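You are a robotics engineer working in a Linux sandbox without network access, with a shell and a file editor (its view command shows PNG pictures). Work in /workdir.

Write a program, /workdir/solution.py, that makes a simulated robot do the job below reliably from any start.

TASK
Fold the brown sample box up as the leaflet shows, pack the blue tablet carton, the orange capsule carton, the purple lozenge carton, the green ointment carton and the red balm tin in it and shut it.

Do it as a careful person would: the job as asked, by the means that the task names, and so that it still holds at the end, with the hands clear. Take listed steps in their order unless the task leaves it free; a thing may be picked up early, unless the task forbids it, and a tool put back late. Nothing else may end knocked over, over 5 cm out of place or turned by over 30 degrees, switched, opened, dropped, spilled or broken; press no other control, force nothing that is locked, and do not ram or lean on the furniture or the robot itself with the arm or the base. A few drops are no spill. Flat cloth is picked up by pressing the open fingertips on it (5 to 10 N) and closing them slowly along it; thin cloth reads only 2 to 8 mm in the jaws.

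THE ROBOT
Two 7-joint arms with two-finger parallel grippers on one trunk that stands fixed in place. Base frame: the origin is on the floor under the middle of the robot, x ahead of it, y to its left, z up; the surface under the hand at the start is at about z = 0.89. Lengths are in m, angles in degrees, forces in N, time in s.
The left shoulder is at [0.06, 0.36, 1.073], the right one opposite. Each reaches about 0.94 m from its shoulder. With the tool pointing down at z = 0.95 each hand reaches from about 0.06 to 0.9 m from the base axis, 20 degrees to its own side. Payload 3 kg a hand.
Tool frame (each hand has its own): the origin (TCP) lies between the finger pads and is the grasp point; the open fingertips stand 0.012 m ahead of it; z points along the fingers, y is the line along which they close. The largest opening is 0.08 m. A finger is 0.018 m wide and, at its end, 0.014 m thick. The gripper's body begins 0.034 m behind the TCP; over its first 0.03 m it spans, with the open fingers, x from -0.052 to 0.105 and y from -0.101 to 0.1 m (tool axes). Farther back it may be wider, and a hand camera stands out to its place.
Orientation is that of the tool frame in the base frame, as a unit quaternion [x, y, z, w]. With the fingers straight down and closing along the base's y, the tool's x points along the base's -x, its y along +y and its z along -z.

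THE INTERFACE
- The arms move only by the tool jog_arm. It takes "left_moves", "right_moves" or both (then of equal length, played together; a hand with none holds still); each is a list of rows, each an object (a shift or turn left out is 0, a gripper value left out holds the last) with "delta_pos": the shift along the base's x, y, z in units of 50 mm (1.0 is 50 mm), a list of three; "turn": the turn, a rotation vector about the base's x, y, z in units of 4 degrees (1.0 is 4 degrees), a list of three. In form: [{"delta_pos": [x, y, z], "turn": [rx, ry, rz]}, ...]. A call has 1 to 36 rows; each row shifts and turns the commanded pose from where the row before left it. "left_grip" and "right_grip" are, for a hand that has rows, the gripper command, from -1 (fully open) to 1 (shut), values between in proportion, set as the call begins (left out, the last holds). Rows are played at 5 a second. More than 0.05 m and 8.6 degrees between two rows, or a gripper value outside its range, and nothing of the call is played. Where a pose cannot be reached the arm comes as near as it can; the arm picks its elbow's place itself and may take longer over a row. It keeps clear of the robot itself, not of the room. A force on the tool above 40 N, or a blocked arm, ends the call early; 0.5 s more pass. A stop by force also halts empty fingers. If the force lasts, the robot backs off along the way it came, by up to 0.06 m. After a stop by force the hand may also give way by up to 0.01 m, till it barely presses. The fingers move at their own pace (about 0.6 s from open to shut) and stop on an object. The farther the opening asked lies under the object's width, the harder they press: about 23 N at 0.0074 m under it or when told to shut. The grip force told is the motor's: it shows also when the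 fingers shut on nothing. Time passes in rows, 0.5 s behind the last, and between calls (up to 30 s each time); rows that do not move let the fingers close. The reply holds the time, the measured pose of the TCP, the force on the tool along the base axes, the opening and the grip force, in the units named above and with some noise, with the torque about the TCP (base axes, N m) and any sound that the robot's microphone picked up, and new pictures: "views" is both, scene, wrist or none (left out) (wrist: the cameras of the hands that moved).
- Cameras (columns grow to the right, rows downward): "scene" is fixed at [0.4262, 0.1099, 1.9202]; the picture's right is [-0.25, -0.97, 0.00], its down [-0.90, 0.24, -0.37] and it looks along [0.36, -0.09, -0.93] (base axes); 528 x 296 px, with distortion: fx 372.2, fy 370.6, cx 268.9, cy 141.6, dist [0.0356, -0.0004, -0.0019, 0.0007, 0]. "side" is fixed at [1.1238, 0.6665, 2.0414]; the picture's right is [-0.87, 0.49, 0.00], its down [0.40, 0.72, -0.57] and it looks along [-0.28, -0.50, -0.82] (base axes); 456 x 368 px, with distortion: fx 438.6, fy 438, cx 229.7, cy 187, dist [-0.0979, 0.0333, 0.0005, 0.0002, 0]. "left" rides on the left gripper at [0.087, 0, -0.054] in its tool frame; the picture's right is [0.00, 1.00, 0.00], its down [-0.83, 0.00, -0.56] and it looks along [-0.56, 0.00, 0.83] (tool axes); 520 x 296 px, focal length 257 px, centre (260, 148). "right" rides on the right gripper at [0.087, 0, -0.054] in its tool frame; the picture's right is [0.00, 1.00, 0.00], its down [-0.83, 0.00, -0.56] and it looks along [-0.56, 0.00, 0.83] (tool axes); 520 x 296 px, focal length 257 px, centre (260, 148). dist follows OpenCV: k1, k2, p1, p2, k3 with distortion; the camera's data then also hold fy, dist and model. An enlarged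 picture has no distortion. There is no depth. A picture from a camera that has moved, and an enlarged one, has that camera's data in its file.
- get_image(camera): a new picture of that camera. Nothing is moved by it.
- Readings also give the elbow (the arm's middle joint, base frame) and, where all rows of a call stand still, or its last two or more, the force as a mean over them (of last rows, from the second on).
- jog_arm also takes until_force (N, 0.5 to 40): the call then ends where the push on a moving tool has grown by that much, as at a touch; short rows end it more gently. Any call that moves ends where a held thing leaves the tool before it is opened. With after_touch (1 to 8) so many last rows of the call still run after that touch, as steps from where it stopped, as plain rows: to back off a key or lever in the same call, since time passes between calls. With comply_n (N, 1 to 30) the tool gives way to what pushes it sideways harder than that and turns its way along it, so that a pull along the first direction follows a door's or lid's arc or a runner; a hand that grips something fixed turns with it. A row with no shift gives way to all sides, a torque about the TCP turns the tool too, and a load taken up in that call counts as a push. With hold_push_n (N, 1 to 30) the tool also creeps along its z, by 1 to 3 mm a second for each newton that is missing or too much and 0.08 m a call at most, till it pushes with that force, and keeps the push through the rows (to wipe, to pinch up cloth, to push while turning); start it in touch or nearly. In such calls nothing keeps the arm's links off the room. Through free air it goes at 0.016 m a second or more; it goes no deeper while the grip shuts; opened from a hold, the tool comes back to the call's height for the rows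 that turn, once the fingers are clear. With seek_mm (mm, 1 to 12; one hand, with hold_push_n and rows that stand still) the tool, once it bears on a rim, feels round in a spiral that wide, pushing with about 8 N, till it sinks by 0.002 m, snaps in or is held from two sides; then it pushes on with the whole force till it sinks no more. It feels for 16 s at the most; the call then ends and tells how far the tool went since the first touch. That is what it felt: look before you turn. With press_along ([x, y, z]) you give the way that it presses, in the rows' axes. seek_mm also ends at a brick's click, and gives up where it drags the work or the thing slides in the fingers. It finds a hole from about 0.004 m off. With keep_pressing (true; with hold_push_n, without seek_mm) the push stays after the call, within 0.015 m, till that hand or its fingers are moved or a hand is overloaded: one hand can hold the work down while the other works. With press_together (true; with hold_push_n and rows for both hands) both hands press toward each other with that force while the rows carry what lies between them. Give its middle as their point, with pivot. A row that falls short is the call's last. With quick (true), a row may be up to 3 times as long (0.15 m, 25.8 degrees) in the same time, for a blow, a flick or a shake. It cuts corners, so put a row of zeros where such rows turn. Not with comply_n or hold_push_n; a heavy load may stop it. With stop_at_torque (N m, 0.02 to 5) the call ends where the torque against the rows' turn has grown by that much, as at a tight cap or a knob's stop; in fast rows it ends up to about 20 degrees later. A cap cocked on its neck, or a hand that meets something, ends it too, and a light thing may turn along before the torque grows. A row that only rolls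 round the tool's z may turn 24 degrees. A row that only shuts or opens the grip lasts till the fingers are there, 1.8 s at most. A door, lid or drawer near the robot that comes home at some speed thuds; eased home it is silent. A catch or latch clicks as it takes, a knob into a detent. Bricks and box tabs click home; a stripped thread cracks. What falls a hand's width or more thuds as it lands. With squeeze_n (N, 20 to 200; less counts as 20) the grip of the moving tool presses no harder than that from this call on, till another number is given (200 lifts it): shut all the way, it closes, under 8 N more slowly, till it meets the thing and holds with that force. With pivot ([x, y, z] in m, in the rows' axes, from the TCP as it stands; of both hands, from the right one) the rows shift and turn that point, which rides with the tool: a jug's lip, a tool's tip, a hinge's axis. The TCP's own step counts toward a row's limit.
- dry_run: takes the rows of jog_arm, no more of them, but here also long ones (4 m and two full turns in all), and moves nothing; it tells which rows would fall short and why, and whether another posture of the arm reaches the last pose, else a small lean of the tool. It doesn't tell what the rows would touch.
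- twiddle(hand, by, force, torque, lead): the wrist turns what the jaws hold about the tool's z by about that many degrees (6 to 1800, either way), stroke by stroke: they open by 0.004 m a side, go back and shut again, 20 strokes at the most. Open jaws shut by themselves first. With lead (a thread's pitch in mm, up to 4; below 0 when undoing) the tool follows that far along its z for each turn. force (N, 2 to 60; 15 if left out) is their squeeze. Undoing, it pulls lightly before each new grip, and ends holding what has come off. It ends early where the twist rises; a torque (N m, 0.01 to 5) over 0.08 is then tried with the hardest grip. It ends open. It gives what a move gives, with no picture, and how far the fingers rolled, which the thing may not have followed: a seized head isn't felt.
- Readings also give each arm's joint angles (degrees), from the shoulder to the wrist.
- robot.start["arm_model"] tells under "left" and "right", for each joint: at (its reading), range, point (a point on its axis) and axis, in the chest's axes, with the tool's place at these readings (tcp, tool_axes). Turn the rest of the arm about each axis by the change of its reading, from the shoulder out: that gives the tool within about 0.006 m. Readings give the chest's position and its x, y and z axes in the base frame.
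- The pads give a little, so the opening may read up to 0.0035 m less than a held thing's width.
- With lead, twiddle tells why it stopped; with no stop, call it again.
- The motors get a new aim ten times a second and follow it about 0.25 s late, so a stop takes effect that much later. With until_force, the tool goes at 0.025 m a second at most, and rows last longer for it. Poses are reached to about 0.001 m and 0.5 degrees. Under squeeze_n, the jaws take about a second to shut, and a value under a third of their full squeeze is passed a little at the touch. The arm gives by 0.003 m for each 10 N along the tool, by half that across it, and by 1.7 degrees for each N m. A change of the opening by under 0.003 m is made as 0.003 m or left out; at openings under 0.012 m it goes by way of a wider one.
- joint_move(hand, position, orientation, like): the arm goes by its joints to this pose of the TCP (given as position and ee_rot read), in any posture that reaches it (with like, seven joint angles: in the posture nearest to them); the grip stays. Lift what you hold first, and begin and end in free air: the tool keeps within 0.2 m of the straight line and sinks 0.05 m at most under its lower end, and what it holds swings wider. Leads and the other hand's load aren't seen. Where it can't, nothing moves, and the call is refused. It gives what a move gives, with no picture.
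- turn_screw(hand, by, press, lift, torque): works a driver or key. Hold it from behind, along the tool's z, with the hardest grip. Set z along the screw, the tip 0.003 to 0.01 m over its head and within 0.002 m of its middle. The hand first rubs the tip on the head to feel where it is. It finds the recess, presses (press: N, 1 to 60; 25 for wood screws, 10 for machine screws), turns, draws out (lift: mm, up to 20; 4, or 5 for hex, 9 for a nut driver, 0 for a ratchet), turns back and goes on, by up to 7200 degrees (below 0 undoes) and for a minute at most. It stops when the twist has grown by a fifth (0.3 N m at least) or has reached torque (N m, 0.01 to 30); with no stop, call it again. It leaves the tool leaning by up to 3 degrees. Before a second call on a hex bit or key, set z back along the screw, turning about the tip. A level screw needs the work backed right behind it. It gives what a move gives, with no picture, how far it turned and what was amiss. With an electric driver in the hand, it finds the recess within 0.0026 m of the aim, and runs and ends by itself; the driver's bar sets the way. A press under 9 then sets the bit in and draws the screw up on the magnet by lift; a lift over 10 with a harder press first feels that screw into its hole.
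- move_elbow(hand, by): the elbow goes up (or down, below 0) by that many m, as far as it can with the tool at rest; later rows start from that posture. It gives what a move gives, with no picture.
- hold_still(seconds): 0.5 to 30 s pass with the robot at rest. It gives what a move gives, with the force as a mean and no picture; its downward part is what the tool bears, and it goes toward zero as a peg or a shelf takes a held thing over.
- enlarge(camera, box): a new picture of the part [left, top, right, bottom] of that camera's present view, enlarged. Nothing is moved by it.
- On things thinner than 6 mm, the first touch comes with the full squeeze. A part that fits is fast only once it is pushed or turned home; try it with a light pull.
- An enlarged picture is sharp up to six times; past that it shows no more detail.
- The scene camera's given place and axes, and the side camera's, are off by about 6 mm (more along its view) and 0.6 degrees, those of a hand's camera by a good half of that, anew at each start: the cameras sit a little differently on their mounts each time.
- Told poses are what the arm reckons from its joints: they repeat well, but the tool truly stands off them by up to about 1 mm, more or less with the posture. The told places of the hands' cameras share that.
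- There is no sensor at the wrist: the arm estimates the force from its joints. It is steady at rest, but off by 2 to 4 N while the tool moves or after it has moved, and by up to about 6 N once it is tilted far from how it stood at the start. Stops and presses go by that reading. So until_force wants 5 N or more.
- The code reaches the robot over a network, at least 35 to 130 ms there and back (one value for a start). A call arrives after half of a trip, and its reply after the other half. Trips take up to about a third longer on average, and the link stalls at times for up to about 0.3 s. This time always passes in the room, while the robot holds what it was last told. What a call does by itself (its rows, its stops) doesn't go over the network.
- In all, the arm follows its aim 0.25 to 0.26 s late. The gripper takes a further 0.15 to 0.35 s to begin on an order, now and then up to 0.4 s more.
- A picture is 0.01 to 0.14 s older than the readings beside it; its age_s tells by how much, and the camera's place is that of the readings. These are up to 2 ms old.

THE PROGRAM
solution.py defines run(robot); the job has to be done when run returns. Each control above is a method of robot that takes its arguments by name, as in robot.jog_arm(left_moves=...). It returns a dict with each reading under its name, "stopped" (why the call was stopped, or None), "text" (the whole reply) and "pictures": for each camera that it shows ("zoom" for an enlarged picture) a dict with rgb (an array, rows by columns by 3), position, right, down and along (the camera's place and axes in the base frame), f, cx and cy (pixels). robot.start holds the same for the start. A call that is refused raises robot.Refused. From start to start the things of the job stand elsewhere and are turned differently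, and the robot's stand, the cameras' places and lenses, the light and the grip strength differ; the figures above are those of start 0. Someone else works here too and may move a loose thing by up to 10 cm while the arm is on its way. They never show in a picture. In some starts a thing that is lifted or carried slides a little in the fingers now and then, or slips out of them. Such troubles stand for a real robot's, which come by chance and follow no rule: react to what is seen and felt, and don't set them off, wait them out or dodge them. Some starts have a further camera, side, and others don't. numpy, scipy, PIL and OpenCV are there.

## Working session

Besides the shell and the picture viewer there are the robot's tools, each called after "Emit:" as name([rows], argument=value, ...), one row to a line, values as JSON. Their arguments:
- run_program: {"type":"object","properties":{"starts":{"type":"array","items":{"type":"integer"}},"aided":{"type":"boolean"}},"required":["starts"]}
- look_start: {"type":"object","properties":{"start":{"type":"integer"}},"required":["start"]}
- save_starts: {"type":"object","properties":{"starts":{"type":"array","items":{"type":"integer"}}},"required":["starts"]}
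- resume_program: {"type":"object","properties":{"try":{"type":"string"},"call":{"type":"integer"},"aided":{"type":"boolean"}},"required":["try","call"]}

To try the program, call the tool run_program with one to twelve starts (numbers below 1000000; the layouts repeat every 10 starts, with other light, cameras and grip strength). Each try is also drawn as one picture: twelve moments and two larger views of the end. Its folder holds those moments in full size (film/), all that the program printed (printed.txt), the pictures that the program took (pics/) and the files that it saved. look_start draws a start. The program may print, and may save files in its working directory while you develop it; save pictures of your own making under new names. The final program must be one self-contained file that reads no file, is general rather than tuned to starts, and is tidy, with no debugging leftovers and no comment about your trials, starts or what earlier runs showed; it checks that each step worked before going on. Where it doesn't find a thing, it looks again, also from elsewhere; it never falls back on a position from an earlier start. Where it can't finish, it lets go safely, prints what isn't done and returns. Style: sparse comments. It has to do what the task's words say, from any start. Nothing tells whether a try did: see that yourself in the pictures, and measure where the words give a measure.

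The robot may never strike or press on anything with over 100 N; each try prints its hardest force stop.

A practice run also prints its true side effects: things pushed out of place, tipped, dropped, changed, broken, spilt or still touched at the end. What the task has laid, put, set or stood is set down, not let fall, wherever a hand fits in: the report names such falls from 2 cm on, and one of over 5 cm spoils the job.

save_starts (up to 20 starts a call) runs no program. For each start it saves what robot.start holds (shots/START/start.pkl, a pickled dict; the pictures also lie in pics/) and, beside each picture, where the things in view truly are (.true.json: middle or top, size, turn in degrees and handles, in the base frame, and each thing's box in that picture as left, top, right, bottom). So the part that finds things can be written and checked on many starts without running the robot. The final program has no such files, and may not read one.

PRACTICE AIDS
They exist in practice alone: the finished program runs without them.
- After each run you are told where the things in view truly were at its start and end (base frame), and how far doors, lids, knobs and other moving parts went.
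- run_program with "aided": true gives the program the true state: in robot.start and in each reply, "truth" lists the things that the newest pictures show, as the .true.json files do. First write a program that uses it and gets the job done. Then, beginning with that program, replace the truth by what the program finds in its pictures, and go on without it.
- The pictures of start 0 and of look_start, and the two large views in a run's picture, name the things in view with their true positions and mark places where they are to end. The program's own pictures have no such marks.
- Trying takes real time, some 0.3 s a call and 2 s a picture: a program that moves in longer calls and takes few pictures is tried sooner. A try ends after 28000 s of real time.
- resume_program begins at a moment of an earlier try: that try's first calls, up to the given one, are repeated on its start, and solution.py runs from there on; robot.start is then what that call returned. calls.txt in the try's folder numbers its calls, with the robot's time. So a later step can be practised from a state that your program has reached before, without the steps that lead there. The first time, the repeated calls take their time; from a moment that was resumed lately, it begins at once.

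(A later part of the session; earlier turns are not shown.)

```bash
cd /workdir; ls runs/051_start45/pics | head -30; cat dev/sheet.py; cat dev/pv.py; cat dev/looks.py
```

```text
000_left.json
000_left.png
000_right.json
000_right.png
000_scene.json
000_scene.png
000_side.json
000_side.png
002_left.json
002_left.png
003_right.json
003_right.png
007_left.json
007_left.png
008_right.json
008_right.png
010_right.json
010_right.png
013_left.json
013_left.png
016_left.json
016_left.png
029_left.json
029_left.png
032_left.json
032_left.png
035_left.json
035_left.png
038_left.json
038_left.png
import sys,glob
from PIL import Image,ImageDraw
run=sorted(glob.glob('/workdir/runs/*'))[-1] if sys.argv[1]=='last' else '/workdir/runs/'+sys.argv[1]
cols=int(sys.argv[2]); fs=[f for a in sys.argv[3:] for f in sorted(glob.glob(f'{run}/{a}.png'))]
ims=[Image.open(f) for f in fs]
W=max(i.size[0] for i in ims);H=max(i.size[1] for i in ims)
M=Image.new('RGB',(W*cols,H*((len(ims)+cols-1)//cols)))
for k,(i,f) in enumerate(zip(ims,fs)):
    i=i.convert('RGB');ImageDraw.Draw(i).text((3,3),f.split('/')[-1][:-4],fill=(255,0,0)); M.paste(i,((k%cols)*W,(k//cols)*H))
M.save('/workdir/view/s.png');print(run,M.size)
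import sys,glob,json,pickle,time,os
os.chdir('/workdir')
exec(''.join(open(f).read() for f in sorted(glob.glob('src/[1-4]*.py'))))
np.set_printoptions(suppress=True,precision=2,linewidth=200)
def pic(path):
    c=json.load(open(path[:-4]+'.json')); c['rgb']=cv2.imread(path)[:,:,::-1].copy(); return c
def load(cams,path,gap=80):
    p=pic(path); v=View(cams['left' if 'left' in os.path.basename(path) else 'right'],p,gap); v.rgb=p['rgb']; return v
def overlay(view,corners,faces,colour='brown'):
    im=cv2.resize(view.rgb,None,fx=2,fy=2)[:,:,::-1].copy()
    for m,c in((view.mask(colour),(255,255,0)),(draw(faces,view.project(corners),view.valid.shape),(0,0,255))):
        cv2.drawContours(im,cv2.findContours(m,cv2.RETR_LIST,cv2.CHAIN_APPROX_NONE)[0],-1,c,1)
    return im
def sheet(ims,cols,scale=1,out='view/s.png'):
    ims=list(ims)+[ims[0]*0]*(-len(ims)%cols)
    cv2.imwrite(out,cv2.resize(np.vstack([np.hstack(ims[i:i+cols]) for i in range(0,len(ims),cols)]),None,fx=scale,fy=scale,interpolation=cv2.INTER_AREA))
TRUE=dict(zip(range(10),[(0.694,-0.0354,11.8),(0.668,0.0109,13.3),(0.689,-0.0203,11.5),(0.645,-0.0076,-18.6),(0.7141,-0.0261,10.5),(0.671,-0.0216,11.5),(0.6781,0.0043,17.8),(0.67,-0.0394,-13.3),(0.654,-0.016,1.4),(0.676,0.0048,7.1)]))
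def err(b,t): return np.array([(b.origin[0]-t[0])*1000,(b.origin[1]-t[1])*1000,b.yaw-t[2]])
exec(open('/workdir/dev/pv.py').read())
import re
SH={'left side':'near side','right side':'far side','left front ear':'near front ear','right front ear':'far front ear','left back ear':'near back ear','right back ear':'far back ear','front wall':'front','wall top':'top','inner wall':'inner','back wall':'back','lid':'lid','lid flap':'flap','left lid wing':'near wing','right lid wing':'far wing'}
def pairs(run):
    out=[]
    for f in sorted(glob.glob(run+'/pics/*_left.json')):
        n=int(os.path.basename(f)[:3]); g=run+'/pics/%03d_right.json'%(n+1)
        if not os.path.exists(g): continue
        a,b=json.load(open(f)),json.load(open(g))
        if abs(a['position'][2]-b['position'][2])<0.003 and abs(a['along'][2]-b['along'][2])<0.02 and a['along'][1]<-0.1 and a['position'][2]>1.1: out.append((f[:-5]+'.png',g[:-5]+'.png'))
    return out
if __name__=='__main__':
  for run in sorted(glob.glob('runs/04[1-9]*')+glob.glob('runs/050*')):
    print(run,[os.path.basename(p[0])[:3] for p in pairs(run)],[os.path.basename(f) for f in sorted(glob.glob(run+'/truth*'))])

PIV={'front wall':(0,-74),'back wall':(0,74),'left side':(-96.5,0),'right side':(96.5,0),'lid':(0,121),'wall top':(0,-121),'lid flap':(0,259),'left lid wing':(-92,190),'right lid wing':(92,190)}
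def truebox(T):
    b=T['brown sample box']; A=[(0,0)];Q=[b['centre'][:2]]
    flat=lambda *ks: all(k in T and abs(T[k]['now'])<4 for k in ks)
    for k,ok in (('front wall',1),('back wall',1),('left side',1),('right side',1),('lid',flat('back wall')),('wall top',flat('front wall')),('lid flap',flat('back wall','lid')),('left lid wing',flat('back wall','lid')),('right lid wing',flat('back wall','lid'))):
        if k in T and ok: A.append(PIV[k]);Q.append(T[k]['pivot'][:2])
    A=np.array(A)/1000;Q=np.array(Q);a=A-A.mean(0);q=Q-Q.mean(0)
    yaw=np.degrees(np.arctan2((a[:,0]*q[:,1]-a[:,1]*q[:,0]).sum(),(a*q).sum())) if len(A)>2 else b['yaw']
    yaw=np.clip(yaw,b['yaw']-.5,b['yaw']+.5)
    return (*(Q.mean(0)-turn(W,yaw)[:2,:2]@A.mean(0)),yaw),{SH[k]:t['now'] for k,t in T.items() if k in SH}
```

```bash
cd /workdir; python3 dev/sheet.py 051_start45 2 pics/013_left pics/016_left pics/029_left pics/032_left; grep -v "PIC" runs/051_start46/log.txt | cut -c1-200 | sed -n 5,80p
```

```text
/workdir/runs/051_start45 (1040, 592)
4 t=10 calibrate:603<lay_out:1106 | L [-19.8 232.  158. ] F[-3  2 -2] o79.9 g0 | R [ -19.8 -107.7  156.6] F[-1 -2 -2] o79.9 g0
CAL [(array([1.05 , 1.011, 0.939]), array([-1.28,  1.01,  2.6 ,  0.1 ,  0.3 ,  0.09])), (array([0.991, 0.988, 1.022]), array([-0.99,  2.37,  5.89,  0.15,  0.24,  0.31]))]
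LOOK [0.6786 0.0034] 17.7 true at (array([-0.4,  0.7]), np.float64(0.3)) 
   SIGHT blue False False False []
7 t=13 find:636<lay_out:1110 | R [-181.4 -281.6  223.7] F[ 1  0 -1] o79.9 g0
   SIGHT blue True (array([ 0.607, -0.306]), -109, 4.0) ('true at', array([-1.6,  0.4]), 1) [0.28, 0.87, 0.81, 1.03, 0.26, 0.83, 0.81, 1.03]
   SIGHT orange True (array([ 0.678, -0.329]), -109, 4.0) ('true at', array([-0.3,  0.9]), 1) [-0.15, -0.15, -0.2, -0.15, 0.24, 0.83, 0.31, 1.01]
   SIGHT red True (array([ 0.752, -0.353]), -90, 4.0) ('true at', array([-0.2, -2.4]), -18) [0.9]
   SIGHT purple False False False []
9 t=17 find:636<lay_out:1110 | L [163.4 174.7 223.2] F[-3  1 -1] o79.9 g0
   SIGHT purple True (array([0.935, 0.245]), -8, 4.0) ('true at', array([ 2.2, -1.1]), -1) [0.8, 0.24, 0.66, 0.61, 0.06, 0.01, 0.19, 0.25]
   SIGHT green True (array([0.923, 0.161]), -9, 4.0) ('true at', array([ 1.5, -0.6]), 0) [0.92, 0.56, 0.84, 0.71]
11 t=24 hover:1061<bring_near:1100 | L [277.8 173.5  82.4] F[-3  0  0] o54.0 g0
   SIGHT purple True (array([0.935, 0.246]), -9, 4.0) ('true at', array([ 2.3, -1.6]), 0) [0.98, 0.73, 0.98, 0.73, 0.73, 0.42, 0.73, 0.42]
13 t=26 take:1073<bring_near:1101 | L [290.6 166.5  40.2] F[-1  0  1] o54.0 g0
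14 t=28 take:1074<bring_near:1101 | L [298.5 162.5  17.1] F[-1  0  0] o54.0 g0
15 t=29 take:1075<bring_near:1101 | L [298.4 162.6  17.1] F[-1  0  0] o37.2 g23
16 t=30 take:1077<bring_near:1101 | L [293.4 165.1  41.8] F[-2  2  0] o37.2 g22
17 t=35 carry:1084<bring_near:1102 | L [194.3 481.3  18.1] F[-1  1 -1] o37.2 g23
18 t=37 set_down:1093<bring_near:1103 | L [194.4 480.8  13. ] F[-3  2  0] o37.2 g23
19 t=38 set_down:1094<bring_near:1103 | L [194.4 480.8  12.9] F[-3  1  0] o43.3 g0
20 t=39 set_down:1096<bring_near:1103 | L [194.  480.9  40.5] F[-3  1 -1] o43.3 g0
21 t=42 hover:1061<bring_near:1100 | L [231.7  99.6  81.9] F[-3  2  1] o43.3 g0
   SIGHT green True (array([0.922, 0.162]), -9, 4.0) ('true at', array([ 2.4, -1.4]), 0) [1.1, 0.82, 1.1, 0.82, 0.65, 0.07, 0.65, 0.07]
23 t=44 take:1073<bring_near:1101 | L [244.9  93.8  40.6] F[-4  0  2] o43.3 g0
24 t=46 take:1074<bring_near:1101 | L [253.1  90.2  16.8] F[-4 -1  1] o43.3 g0
25 t=48 take:1075<bring_near:1101 | L [253.3  90.4  17.1] F[-4 -1  2] o0.0 g18
##### Trying again: the green ointment carton is not between the fingers
26 t=50 back_off:650<lay_out:1119 | L [231.9 100.9  96.7] F[-3  1 -1] o0.0 g18
27 t=52 back_off:648<lay_out:1119 | R [-181.3 -281.9  225.5] F[ 0 -1 -2] o79.9 g0
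28 t=58 find:636<lay_out:1120 | L [148.3 119.9 224.2] F[-2  1 -2] o79.7 g0
   SIGHT green True (array([0.941, 0.259]), -1, 2) ('true at', array([ 1.9, -1.3]), -1) [0.76, 0.28, 0.76, 0.21]
30 t=65 hover:1061<bring_near:1100 | L [277.9 181.2  78.9] F[-2  0  0] o42.7 g0
   SIGHT green True (array([0.941, 0.259]), -2, 2) ('true at', array([ 1.6, -1.3]), 0) [1.09, 0.83, 1.09, 0.83]
32 t=67 take:1073<bring_near:1101 | L [291.5 175.9  36. ] F[-2  1  0] o42.7 g0
33 t=68 take:1074<bring_near:1101 | L [298.9 173.4  12.9] F[-3  1  1] o42.7 g0
34 t=69 take:1075<bring_near:1101 | L [299.  173.4  13. ] F[-3  1  1] o26.0 g23
35 t=70 take:1077<bring_near:1101 | L [294.9 175.4  37.1] F[-2  0  0] o26.0 g23
36 t=74 carry:1084<bring_near:1102 | L [159.2 395.7  15.1] F[-3  0 -1] o26.0 g24
37 t=76 set_down:1093<bring_near:1103 | L [159.8 396.4   8.8] F[-4  1 -1] o26.0 g23
38 t=78 set_down:1094<bring_near:1103 | L [159.6 396.    8.7] F[-3  2 -1] o32.1 g0
39 t=79 set_down:1096<bring_near:1103 | L [159.5 396.1  36. ] F[-3  2 -1] o32.1 g0
40 t=80 back_off:648<run:1191 | L [159.4 395.7  38.7] F[-3  3  0] o42.1 g0
41 t=83 back_off:650<run:1191 | L [136.4 403.8 118.7] F[-3  1 -1] o42.1 g0
42 t=84 back_off:648<run:1191 | R [-181.3 -281.5  227.4] F[ 1 -1 -1] o79.9 g0
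##### Stopped: the green ointment carton could not be brought near. Not done: finding the things, the side walls, the ears, the front wall, the lid's flap and wings, the back wall, packing, shutting t
```

View /workdir/view/s.png

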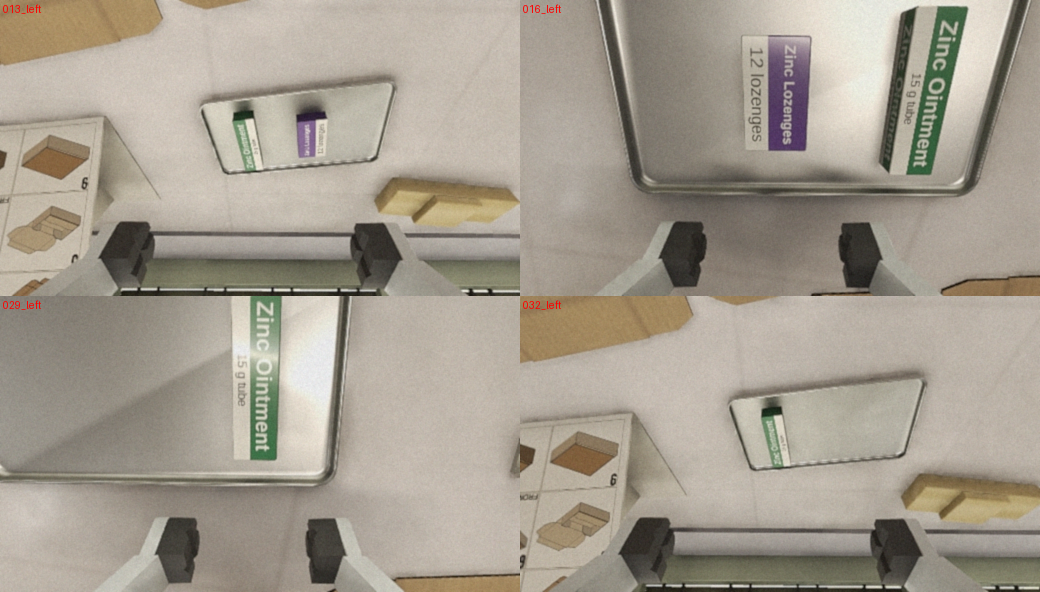

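```bash
cd /workdir; cat > dev/lg.sh <<'EOF'
#!/bin/bash
# lg.sh RUN from to : compact log
awk -v a=$2 -v b=$3 '/^[0-9]+ t=/{n=$1} n>=a&&n<=b' /workdir/runs/$1/log.txt | sed -E 's/<[a-z_]+:[0-9]+//; s/np.float64//g; s/array//g; s/ t=0 / /; s/\[ +/[/g; s/  +/ /g' | { if [ "$4" = i ]; then cat; else sed -E 's/ (blu|ora|pur|gre|red)\[[^]]*\]-?[0-9]+(T[0-9.]+)?//g'; fi; } | cut -c1-${5:-210}
EOF
chmod +x dev/lg.sh; dev/lg.sh 051_start43 32 70; echo; dev/lg.sh 051_start47 32 62
```

```text
32 t=68 look:582 | L [-4.2 310. 223.4] F[-4 -2 0] o79.9 g0 | R [-3.4 -189. 223.4] F[-1 2 -3] o79.9 g0
33 look:582 PIC left BOX [0.8 -1. ] 0
34 look:582 PIC right BOX [0.8 -1. ] 0
 settle 0.94
35 t=70 straighten:160 | L [-4.7 309.7 223.4] F[-3 -1 1] o79.9 g0 | R [-2.4 -189.1 223.4] F[-1 1 -4] o79.9 g0
LOOK [0.6441 -0.0066] -19.2 true at (([1.3, -1. ]), (0.2)) 
36 t=78 approach:618 | L [24.3 108.6 45.6] F[-2 1 1] o0.0 g16 | R [-109.2 30.1 31.2] F[-1 1 1] o79.9 g0
37 confirm:613 PIC right BOX [1.3 -1. ] 0
 overhang n=82 beyond=0.00 on=1.00
38 confirm:613 PIC left BOX [1.3 -1. ] 0
 overhang n=72 beyond=0.00 on=1.00
39 t=79 press:694 | L [24.8 107.8 11.5] F[-1 -1 3] o0.0 g16
40 t=80 press:696 | L [24.9 108.5 6.6] F[-3 -1 19] o0.0 g16
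41 t=81 press:698 | L [24.9 108.5 6.5] F[-6 -1 27] o0.0 g16
42 t=82 press:694 | R [-108.3 30. 8. ] F[0 1 0] o79.9 g0
43 t=83 press:696 | R [-107.6 29.3 1.6] F[-2 -4 16] o79.9 g0
44 t=84 press:698 | R [-107.5 29.2 1.6] F[-3 -6 22] o79.9 g0
45 t=85 fold_panel:778 | R [-107.7 30. 1.7] F[-9 -5 22] o68.0 g13
46 t=86 fold_panel:779 | R [-107.6 30.1 1.6] F[-9 -7 23] o68.0 g15
47 t=88 fold_panel:786 | R [-108.3 30.2 2.9] F[-12 -7 21] o66.6 g21
 ! right hand out of reach, approached as far as the arm can: row 3 (row 3: the arm would meet the other arm; short by 0.002 m and 3.0 degrees)
48 t=90 fold_panel:787 | R [-109.9 30.2 3.7] F[-11 -3 6] o63.0 g8
 ! right hand out of reach, approached as far as the arm can: row 3 (row 3: the arm would meet the other arm; short by 0.003 m and 0.0 degrees)
49 t=91 fold_panel:788 | R [-109.7 29.7 3.9] F[0 2 2] o79.9 g0
50 t=92 fold_panel:793 | R [-107.8 29.8 2.5] F[-1 1 2] o79.9 g0
51 t=95 fold_panel:794 | R [-90.3 29.7 25.1] F[-2 0 0] o79.9 g0
52 t=96 fold_panel:793 | R [-108.7 30. 3.4] F[0 -1 2] o79.9 g0
53 t=98 fold_panel:794 | R [-90.4 29.7 19.9] F[-1 1 -1] o79.9 g0
 ! right hand out of reach, approached as far as the arm can: row 9 (row 9: the arm would meet the other arm; short by 0.004 m and 0.0 degrees)
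54 t=100 fold_panel:795 | R [-90.4 29.8 20. ] F[-1 1 -1] o79.9 g0
 ! right hand out of reach, approached as far as the arm can: row 3 (row 3: the arm would meet the other arm; short by 0.004 m and 0.0 degrees)
55 t=110 fold_panel:796 | L [26.5 109.1 6.5] F[1 -2 25] o0.0 g16 | R [-90.5 29.8 20. ] F[0 1 -1] o79.9 g0
56 t=113 fold_panel:797 | R [-142.6 29.8 70.4] F[-1 0 -1] o79.9 g0
57 t=114 let_go:712 | L [24.4 108.9 6.7] F[2 0 6] o0.0 g16
58 t=115 let_go:713 | L [23.2 134.4 83.5] F[-2 1 2] o0.0 g16
59 t=122 look:582 | L [-6.3 308.4 225.3] F[-4 -1 0] o79.6 g0 | R [-67.2 -187.5 219.7] F[-2 3 -4] o79.9 g0
60 look:582 PIC left BOX [2.2 -0.7] 1
61 look:582 PIC right BOX [2.2 -0.7] 1
 settle 0.93
62 t=125 straighten:160 | L [-2.7 308. 225.4] F[-4 -1 1] o79.6 g0 | R [-70. -186.5 219.4] F[-1 1 -2] o79.9 g0
LOOK [0.6444 -0.0065] -18.5 true at (([1.9, -0.9]), (0.5)) ns=1
63 t=133 approach:618 | L [26.4 108. 46.2] F[-3 0 0] o0.0 g20 | R [-107.9 28.3 33. ] F[0 1 1] o79.9 g0
64 confirm:613 PIC right fbe=1 BOX [1.9 -0.9] 0
 overhang n=83 beyond=0.00 on=1.00
65 confirm:613 PIC left fbe=1 BOX [1.9 -0.9] 0
 overhang n=74 beyond=0.00 on=1.00
66 t=134 press:694 | L [25.1 107.8 12.4] F[-5 0 2] o0.0 g20
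67 t=136 press:696 | L [24.8 108. 6.5] F[-6 0 18] o0.0 g20
68 t=137 press:698 | L [24.7 108. 6.4] F[-7 -2 27] o0.0 g20
69 t=138 press:694 | R [-108.1 29.3 8.1] F[-2 0 1] o79.9 g0
70 t=139 press:696 | R [-108. 29.2 1.7] F[-3 -4 16] o79.6 g0

32 t=68 look:582 | L [-3.7 310.9 222.5] F[-3 -3 -1] o80.0 g0 | R [-1.4 -188. 225.1] F[-1 3 -1] o80.0 g0
33 look:582 PIC left BOX [-1. 0.3] 0
34 look:582 PIC right BOX [-1. 0.3] 0
 settle 0.97
35 t=70 straighten:160 | L [-3.8 311.1 222.7] F[-2 -4 0] o80.0 g0 | R [-1.6 -188.2 225. ] F[-1 2 -1] o80.0 g0
LOOK [0.6711 -0.0406] -13.3 true at (([-1.2, 0.3]), (0.3)) 
36 t=78 approach:618 | L [24.7 107.5 45.4] F[-1 -2 1] o0.0 g16 | R [-106.4 30.2 32.4] F[-1 1 -1] o80.0 g0
37 confirm:613 PIC right BOX [-1.2 0.3] 0
 overhang n=84 beyond=0.00 on=1.00
38 confirm:613 PIC left BOX [-1.2 0.3] 0
 overhang n=77 beyond=0.00 on=1.00
39 t=79 press:694 | L [24.7 107.5 12. ] F[0 -2 2] o0.0 g15
40 t=80 press:696 | L [24.9 107.4 6.8] F[-3 -1 16] o0.0 g16
41 t=81 press:698 | L [24.9 107.5 6.7] F[-5 -2 26] o0.0 g16
42 t=82 press:694 | R [-108.5 29.3 8.5] F[-1 0 0] o80.0 g0
43 t=83 press:696 | R [-108.7 28.8 2. ] F[-3 -5 17] o80.0 g0
44 t=84 press:698 | R [-108.7 28.8 1.9] F[-4 -6 21] o80.0 g0
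45 t=85 fold_panel:778 | R [-109.3 29.4 1.8] F[-14 -7 22] o68.2 g13
46 t=86 fold_panel:779 | R [-109.3 29.4 1.8] F[-14 -7 22] o68.2 g13
47 t=87 fold_panel:786 | R [-109.1 29.1 4.5] F[-15 -7 20] o67.6 g20
 ! right hand out of reach, approached as far as the arm can: row 3 (row 3: the arm would meet the other arm; short by 0.003 m and 3.0 degrees)
48 t=89 fold_panel:787 | R [-109.8 29.3 7.8] F[-11 -1 -2] o62.6 g5
49 t=90 fold_panel:788 | R [-109.2 29.2 11.1] F[0 2 -1] o80.0 g0
50 t=91 fold_panel:793 | R [-110.2 31. 3.4] F[-1 0 0] o80.0 g0
51 t=93 fold_panel:794 | R [-93.1 30.6 27.3] F[-1 1 -3] o80.0 g0
52 t=94 fold_panel:793 | R [-110.7 30.5 4.6] F[-1 0 -1] o80.0 g0
53 t=97 fold_panel:794 | R [-86.1 29.7 28.4] F[-1 1 0] o80.0 g0
 ! right hand out of reach, approached as far as the arm can: row 11 (row 11: the arm would meet the other arm; short by 0.004 m and 0.0 degrees)
54 t=98 fold_panel:795 | R [-86.1 29.8 28.4] F[-1 1 0] o80.0 g0
 ! right hand out of reach, approached as far as the arm can: row 3 (row 3: the arm would meet the other arm; short by 0.004 m and 0.0 degrees)
55 t=109 fold_panel:796 | L [26.3 108.7 6.5] F[-1 0 25] o0.0 g16 | R [-86.1 29.8 28.4] F[-1 1 0] o80.0 g0
56 t=112 fold_panel:797 | R [-137.3 30.1 78.3] F[0 2 -1] o80.0 g0
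57 t=113 let_go:712 | L [25. 108.5 6.9] F[3 -1 6] o0.0 g16
58 t=114 let_go:713 | L [23.1 133.8 81.1] F[-1 -2 -2] o0.0 g16
59 t=122 look:582 | L [-2.5 310. 222.7] F[-2 -1 -1] o80.0 g0 | R [-60. -187.9 227.7] F[-1 3 0] o80.0 g0
60 look:582 PIC left BOX [-1.4 1.3] 0
61 look:582 PIC right BOX [-1.4 1.3] 0
 settle 0.98
LOOK [0.6709 -0.0396] -12.9 true at (([-1. , 0.3]), (-0.1)) ns=2
62 t=131 approach:618 | L [26. 107.6 45.3] F[-1 -1 0] o0.0 g16 | R [-108.3 31.1 33.1] F[0 1 0] o80.0 g0
```

```bash
cd /workdir; grep -n "fold_panel\|def near\|def sides" -A3 dev/src_050/*fold*.py | grep -v "^--" | head -70; head -c 1500 runs/051_start43/calls.txt; ls runs/051_start43/film; cat dev/posture.py | head -60
```

```text
58:    def fold_panel(self, hand, hinge, out, cam, length, over, spot):
59-        """Lift a flat panel by its edge, fold it over to the angle `over` and let the crease set."""
60-        rig, box, helper = self.rig, self.box, other(hand)
61-        hinge = np.array([*hinge, 0.0])
118:        self.fold_panel('right', (-HALF_U, 30), -U, -V, WALL, 148, (25, 108, leaning('left', 25, -1)))
119-        self.let_go('left')
120-        self.locate()
121-        held = np.array([-HALF_U, -10, WALL - 22])
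130:        self.fold_panel('left', (HALF_U, -30), U, V, WALL, 148, (-25, -108, leaning('right', 25, -1)))
131-
132-    def fold_ears(self, hand, over):
133-        """The right hand turns the front ears in, the left hand the back ones."""
255:        self.fold_panel('left', (45, 259), V, U, 40, 100, (-60, 225, aim(U - W, U)))
256-        self.let_go('right')
257-
258-    def crease_wing(self, side):
259:        self.fold_panel('left', (side * 92, 223), side * U, V, 40, 157, (-side * 25, 140, leaning('right', 25, -1)))
260-        self.let_go('right')
261-
262-    def behind_lid(self, angle, s):
1 4.8 s jog_arm
2 4.8 s get_image
3 4.9 s get_image
4 10.8 s jog_arm
5 10.8 s get_image
6 10.8 s get_image
7 13.4 s jog_arm
8 13.4 s get_image
9 16.3 s jog_arm
10 16.3 s get_image
11 23.0 s jog_arm
12 23.1 s get_image
13 25.2 s jog_arm
14 26.7 s jog_arm
15 28.4 s jog_arm
16 29.5 s jog_arm
17 34.0 s jog_arm
18 35.9 s jog_arm
19 37.0 s jog_arm
20 38.2 s jog_arm
21 41.7 s jog_arm
22 41.7 s get_image
23 43.6 s jog_arm
24 45.2 s jog_arm
25 46.8 s jog_arm
26 48.0 s jog_arm
27 52.9 s jog_arm
28 54.6 s jog_arm
29 55.7 s jog_arm
30 56.9 s jog_arm
31 64.6 s jog_arm
32 67.5 s jog_arm
33 67.6 s get_image
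34 67.7 s get_image
35 69.5 s joint_move
36 77.5 s jog_arm
37 77.5 s get_image
38 77.6 s get_image
39 78.6 s jog_arm
40 79.9 s jog_arm
41 80.7 s jog_arm
42 81.8 s jog_arm
43 83.1 s jog_arm
44 83.8 s jog_arm
45 85.1 s jog_arm
46 86.3 s jog_arm
47 87.5 s jog_arm
48 89.6 s jog_arm
49 91.0 s jog_arm
50 92.3 s jog_arm
51 94.8 s jog_arm
52 96.0 s jog_arm
53 98.3 s jog_arm
54 99.5 s jog_arm
55 110.0 s hold_still
56 112.8 s jog_arm
57 113.7 s jog_arm
58 114.9 s jog_arm
59 122.2 s jog_arm
60 122.2 s get_image
61 122.3 s get_image
62 125.1 s joint_move
63 133.2 s jog_arm
64 133.3 s get_image
65 133.4 s get_image
66 134.3 s jog_arm
67 135.7 s jog_arm
68 136.6 s jog_arm
69 137.6 s jog_arm
70 138.9 s jog_arm
71 139.7 s jog_arm
72 141.0 s jog_arm
73 141.8 s jog_arm
74 143.7 s jog_arm
75 145.7 s jog_arm
76 147.2 s jog_arm
77 148.3 s jog_arm
78 150.5 s jog_arm
79 151.8 s jog_arm
80 154.3 s jog_arm
81 1500_0s.png
01_16s.png
02_28s.png
03_42s.png
04_53s.png
05_77s.png
06_83s.png
07_95s.png
08_122s.png
09_141s.png
10_166s.png
11_186s.png
import sys; sys.path.insert(0,'dev'); from mock import *; from kin import *
exec(''.join(open(f'src/{f}.py').read() for f in('10_rig','50_fold','60_pack')))
np.set_printoptions(suppress=True,precision=3,linewidth=200)
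LOG=lambda *a,**k:None
print0=print
r=Mock(); j=Packing(r); j.box=Place(0.67,-0.01,0); j.locate=lambda:setattr(j,'box',WORK if j.rig.goal['right'][0][2]>1.1 else j.box)
things=lambda r:{'brown sample box':{'centre':[0,0,0]}}
look=lambda:j.rig.travel({h:(j.box.point(np.array([0,62+SIDE[h]*260,230])),leaning(h,58)) for h in HANDS},clear=230)
P={'blue':(0.614,-0.298,-106,4),'oran':(0.686,-0.318,-106,4),'purp':(0.74,0.52,0,0),'gree':(0.74,0.43,0,0),'red ':(0.758,-0.338,-90,4)}
def find(it): p=P[it.name[:4]]; it.place=Place(*p[:3]); it.level=p[3]
j.find=find
def lock(): pass
j.lock_tabs=lock
def stage(name,f,box=None):
    global print
    if box: j.box=box
    look(); r.trace=[]; print=lambda *a,**k:None; f(); print=print0
    out={}
    for h in HANDS:
        q=np.array([0,5,-5,114,59,80,61.]); Q=[];E=[]
        for hh,p,R,o in r.trace:
            if hh==h: q,e=ik(h,p,R,q); Q.append(q);E.append(e)
        if Q: Q=np.array(Q); out[h]=Q; print('%-8s %-5s'%(name,h),Q.min(0).round(0),Q.max(0).round(0),'err %.1f'%(max(E)*1000))
    return out
if __name__=='__main__':
    stage('sides',j.fold_sides); stage('earsL',lambda:j.fold_ears('left',144),WORK); stage('earsR',lambda:j.fold_ears('right',144))
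    stage('front',j.roll_front_wall); stage('seat',j.seat_tabs); stage('flap',j.crease_flap,PACKING); stage('wing-',lambda:j.crease_wing(-1)); stage('wing+',lambda:j.crease_wing(1))
    stage('raise',j.raise_lid)
    for it in samples(): stage(it.name[:6],lambda:j.pack(it),WORK)
    stage('shut',j.shut_lid)
```

```bash
cd /workdir; grep -n "meet the other" -B1 runs/04[1-9]*/printed.txt runs/050*/printed.txt runs/051*/log.txt | cut -c1-260 | head -40
```

```text
runs/046_start33/printed.txt-21-stops so far: 1, the hardest at 40 N
runs/046_start33/printed.txt:22:left hand would fall short: row 1, 2, 3, 4, 5, 6 (row 1: the arm would meet the other arm; short by 0.006 m and 5.0 degrees; another posture of the arm reaches the last pose)
runs/046_start33/printed.txt:23:   ! jog_arm left hand out of reach, approached as far as the arm can: row 1 (row 1: the arm would meet the other arm; short by 0.006 m and 5.0 degrees)
--
runs/046_start33/printed.txt-32-left_elbow: [0.2629, 0.4771, 1.3002]
runs/046_start33/printed.txt:33:left hand out of reach, approached as far as the arm can: row 1 (row 1: the arm would meet the other arm; short by 0.006 m and 5.0 degrees)
--
runs/047_start33/printed.txt:1:   ! jog_arm left hand out of reach, approached as far as the arm can: row 1 (row 1: the arm would meet the other arm; short by 0.004 m and 0.0 degrees)
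runs/047_start33/printed.txt:2:   ! jog_arm left hand out of reach, approached as far as the arm can: row 1 (row 1: the arm would meet the other arm; short by 0.028 m and 0.0 degrees)
--
runs/047_start33/printed.txt-60-   ! jog_arm left hand out of reach, approached as far as the arm can: row 13 (row 13: the arm is stretched; short by 0.017 m and 1.0 degrees)
runs/047_start33/printed.txt:61:   ! jog_arm left hand out of reach, approached as far as the arm can: row 10 (row 10: the arm would meet the other arm; short by 0.005 m and 0.0 degrees)
runs/047_start33/printed.txt:62:   ! jog_arm left hand out of reach, approached as far as the arm can: row 2 (row 2: the arm would meet the other arm; short by 0.012 m and 0.0 degrees)
--
runs/047_start33/printed.txt-65-  down t=811 | L [ 22 146   5] e[0 0 0] F[-1  1 -1] o37.4 g25 | R [ 23  10 120] e[0 0 0] F[0 0 3] o80.0 g0 |  
runs/047_start33/printed.txt:66:   ! jog_arm left hand out of reach, approached as far as the arm can: row 2 (row 2: the arm would meet the other arm; short by 0.039 m and 0.0 degrees)
--
runs/047_start33/printed.txt-75-  lift t=834 | L [276 194  31] e[0 0 0] F[-1  0 -2] o26.1 g22 | R [101 -11 139] e[0 0 1] F[-2 -1  2] o80.0 g0 | Ns=89.3 Fs=89.2 NBe=84.8 FBe=84.7 front=89.4 top=88.4 back=22.3 lid=12.6 Fw=91.1 
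runs/047_start33/printed.txt:76:   ! jog_arm left hand out of reach, approached as far as the arm can: row 2 (row 2: the arm would meet the other arm; short by 0.004 m and 0.0 degrees)
runs/047_start33/printed.txt:77:   ! jog_arm left hand out of reach, approached as far as the arm can: row 2 (row 2: the arm would meet the other arm; short by 0.015 m and 7.0 degrees)
--
runs/051_start42/log.txt-251-203 t=468 approach:618<hold:708 | L [ 46.8 263.2  31.6] F[0 1 0] o79.8 g0 | R [-58.3 219.4  92.7] F[1 0 0] o0.0 g26
runs/051_start42/log.txt:252:   ! right hand out of reach, approached as far as the arm can: row 10 (row 10: the arm would meet the other arm; short by 0.009 m and 6.0 degrees)
--
runs/051_start42/log.txt-266-214 t=503 approach:618<hold:708 | L [ 46.9 261.5  32.5] F[-1  1 -1] o79.8 g0 | R [-57.8 217.4  92.3] F[ 1  0 -1] o0.0 g26
runs/051_start42/log.txt:267:   ! right hand out of reach, approached as far as the arm can: row 10 (row 10: the arm would meet the other arm; short by 0.01 m and 7.0 degrees)
--
runs/051_start43/log.txt-65-47 t=88 fold_panel:786<crease:803 | R [-108.3   30.2    2.9] F[-12  -7  21] o66.6 g21
runs/051_start43/log.txt:66:   ! right hand out of reach, approached as far as the arm can: row 3 (row 3: the arm would meet the other arm; short by 0.002 m and 3.0 degrees)
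runs/051_start43/log.txt-67-48 t=90 fold_panel:787<crease:803 | R [-109.9   30.2    3.7] F[-11  -3   6] o63.0 g8
runs/051_start43/log.txt:68:   ! right hand out of reach, approached as far as the arm can: row 3 (row 3: the arm would meet the other arm; short by 0.003 m and 0.0 degrees)
--
runs/051_start43/log.txt-73-53 t=98 fold_panel:794<crease:803 | R [-90.4  29.7  19.9] F[-1  1 -1] o79.9 g0
runs/051_start43/log.txt:74:   ! right hand out of reach, approached as far as the arm can: row 9 (row 9: the arm would meet the other arm; short by 0.004 m and 0.0 degrees)
runs/051_start43/log.txt-75-54 t=100 fold_panel:795<crease:803 | R [-90.4  29.8  20. ] F[-1  1 -1] o79.9 g0
runs/051_start43/log.txt:76:   ! right hand out of reach, approached as far as the arm can: row 3 (row 3: the arm would meet the other arm; short by 0.004 m and 0.0 degrees)
--
runs/051_start43/log.txt-100-74 t=144 fold_panel:786<crease:803 | R [-109.    29.8    3.3] F[-11  -4  21] o64.4 g12
runs/051_start43/log.txt:101:   ! right hand out of reach, approached as far as the arm can: row 3 (row 3: the arm would meet the other arm; short by 0.002 m and 3.0 degrees)
--
```

```bash
cd /workdir; dev/lg.sh 051_start42 196 224; grep -n "out of reach\|#####" runs/051_start4[014]/log.txt | cut -c1-220
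```

```text
196 t=448 slide:732 | R [3.8 -189.9 24.7] F[2 1 1] o9.3 g34
197 t=449 release:720 | R [0.7 -70.5 24.6] F[2 -1 0] o30.3 g0
198 t=450 release:721 | R [0.5 -69.5 84.6] F[0 0 -2] o30.3 g0
199 t=455 look:582 | L [0.5 311.7 223. ] F[0 -2 1] o79.8 g0 | R [0.4 -187.2 223.5] F[2 0 0] o80.0 g0
200 look:582 PIC left nfe=90 ffe=90 front=89 top=88 inner=91 BOX [-1. 0.] 0
201 look:582 PIC right nfe=90 ffe=90 front=89 top=88 inner=91 BOX [-1. 0.] 0
 settle 0.96
LOOK [0.6238 -0.0806] 0.6 true at (([0.2, 0.6]), (-0.6)) front=87 top=90 inner=90 ns=90 nfe=86 nbe=87 fs=89 ffe=86 fbe=87
202 t=464 approach:618 | L [39.6 270.5 110. ] F[-1 0 1] o79.8 g0 | R [-46. 135.7 118.7] F[0 1 0] o0.0 g26
203 t=468 approach:618 | L [46.8 263.2 31.6] F[0 1 0] o79.8 g0 | R [-58.3 219.4 92.7] F[1 0 0] o0.0 g26
 ! right hand out of reach, approached as far as the arm can: row 10 (row 10: the arm would meet the other arm; short by 0.009 m and 6.0 degrees)
##### Trying again: the box is out of reach
204 t=470 back_off:648 | L [46.4 262.8 32.9] F[-1 1 -1] o79.8 g0
205 t=472 back_off:650 | L [46.1 266.1 118.8] F[0 0 -3] o79.8 g0
206 t=475 back_off:650 | R [-106.6 217.5 158.6] F[1 -1 0] o0.0 g25
207 t=483 look:582 | L [7.9 303.3 211.7] F[0 -1 2] o79.8 g0 | R [-22.5 -103.8 208. ] F[2 0 0] o79.5 g0
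208 t=485 look:582 | L [0.6 310.8 225. ] F[0 -2 2] o79.8 g0 | R [0.2 -186.6 222.6] F[2 0 -1] o79.5 g0
209 look:582 PIC left nfe=90 ffe=90 front=89 top=88 inner=91 BOX [0.2 0.6] -1
210 look:582 PIC right nfe=90 ffe=90 front=89 top=88 inner=91 BOX [0.2 0.6] -1
 settle 0.97
211 t=489 straighten:160 | L [1.3 311. 225.3] F[-1 -2 2] o79.8 g0 | R [0.2 -186.8 222.6] F[3 -1 -1] o79.5 g0
212 t=491 straighten:160 | L [1.4 310.7 225.1] F[-1 -1 2] o79.8 g0 | R [0.3 -187.1 222.3] F[1 1 -1] o79.5 g0
LOOK [0.6236 -0.0805] 0.6 true at (([0.4, 0.5]), (-0.6)) front=87 top=90 inner=90 flap=-2 ns=90 nfe=86 nbe=89 fs=89 ffe=86 fbe=87
213 t=499 approach:618 | L [39.4 269.1 111. ] F[-2 0 1] o79.8 g0 | R [-45.9 135.3 117.9] F[2 0 0] o0.0 g25
214 t=503 approach:618 | L [46.9 261.5 32.5] F[-1 1 -1] o79.8 g0 | R [-57.8 217.4 92.3] F[1 0 -1] o0.0 g26
 ! right hand out of reach, approached as far as the arm can: row 10 (row 10: the arm would meet the other arm; short by 0.01 m and 7.0 degrees)
##### Trying again: the box is out of reach
215 t=505 back_off:648 | L [47. 261.3 35.1] F[-2 0 -1] o79.8 g0
216 t=507 back_off:650 | L [47. 264.2 119.8] F[-1 0 -1] o79.8 g0
217 t=510 back_off:650 | R [-106. 216.2 157.5] F[2 1 -2] o0.0 g26
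218 t=517 look:582 | L [8.8 304.9 212. ] F[-1 -3 0] o79.8 g0 | R [-21.7 -105. 206.7] F[2 -2 0] o80.0 g0
219 t=520 look:582 | L [1. 313.3 225.5] F[-1 -3 2] o79.8 g0 | R [0.6 -188.8 221.5] F[3 0 0] o80.0 g0
220 look:582 PIC left nfe=90 ffe=90 front=89 top=88 inner=91 BOX [0.4 0.5] -1
221 look:582 PIC right nfe=90 ffe=90 front=89 top=88 inner=91 BOX [0.4 0.5] -1
 settle 0.97
222 t=523 straighten:160 | L [0.6 313.1 226.2] F[0 -1 2] o79.8 g0 | R [0.6 -188.7 221.5] F[2 0 1] o80.0 g0
LOOK [0.6237 -0.0805] 0.5 true at (([0.3, 0.5]), (-0.5)) front=86 top=90 inner=90 flap=7 ns=90 nfe=87 nbe=91 fs=89 ffe=86 fbe=88
223 t=525 back_off:648 | L [0.6 313. 228.1] F[-1 -2 1] o79.8 g0
224 t=526 back_off:648 | R [0.7 -188.7 223.8] F[3 -1 0] o80.0 g0
##### Stopped: it did not work in 2 tries. Not done: the lid's flap and wings, the back wall, packing, shutting the lid.
runs/051_start40/log.txt:432:##### Trying again: stopped in row 15 (right hand): the held thing left the tool; the commanded pose is now the measured one
runs/051_start40/log.txt:502:##### Trying again: the purple lozenge carton is not between the fingers
runs/051_start40/log.txt:514:##### Stopped: it did not work in 2 tries. Not done: packing, shutting the lid.
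runs/051_start41/log.txt:391:##### Trying again: the orange capsule carton is not between the fingers
runs/051_start41/log.txt:484:##### Trying again: the red balm tin is out of reach
runs/051_start41/log.txt:492:##### Trying again: the red balm tin is out of reach
runs/051_start41/log.txt:502:##### Stopped: it did not work in 2 tries. Not done: packing, shutting the lid.
runs/051_start44/log.txt:242:   ! right hand out of reach, approached as far as the arm can: row 10 (row 10: the arm would meet the other arm; short by 0.009 m and 6.0 degrees)
runs/051_start44/log.txt:243:##### Trying again: the box is out of reach
runs/051_start44/log.txt:470:##### Trying again: the purple lozenge carton is not between the fingers
runs/051_start44/log.txt:540:##### Trying again: stopped in row 12 (right hand): the held thing left the tool; the commanded pose is now the measured one
runs/051_start44/log.txt:551:##### Stopped: it did not work in 2 tries. Not done: packing, shutting the lid.
```

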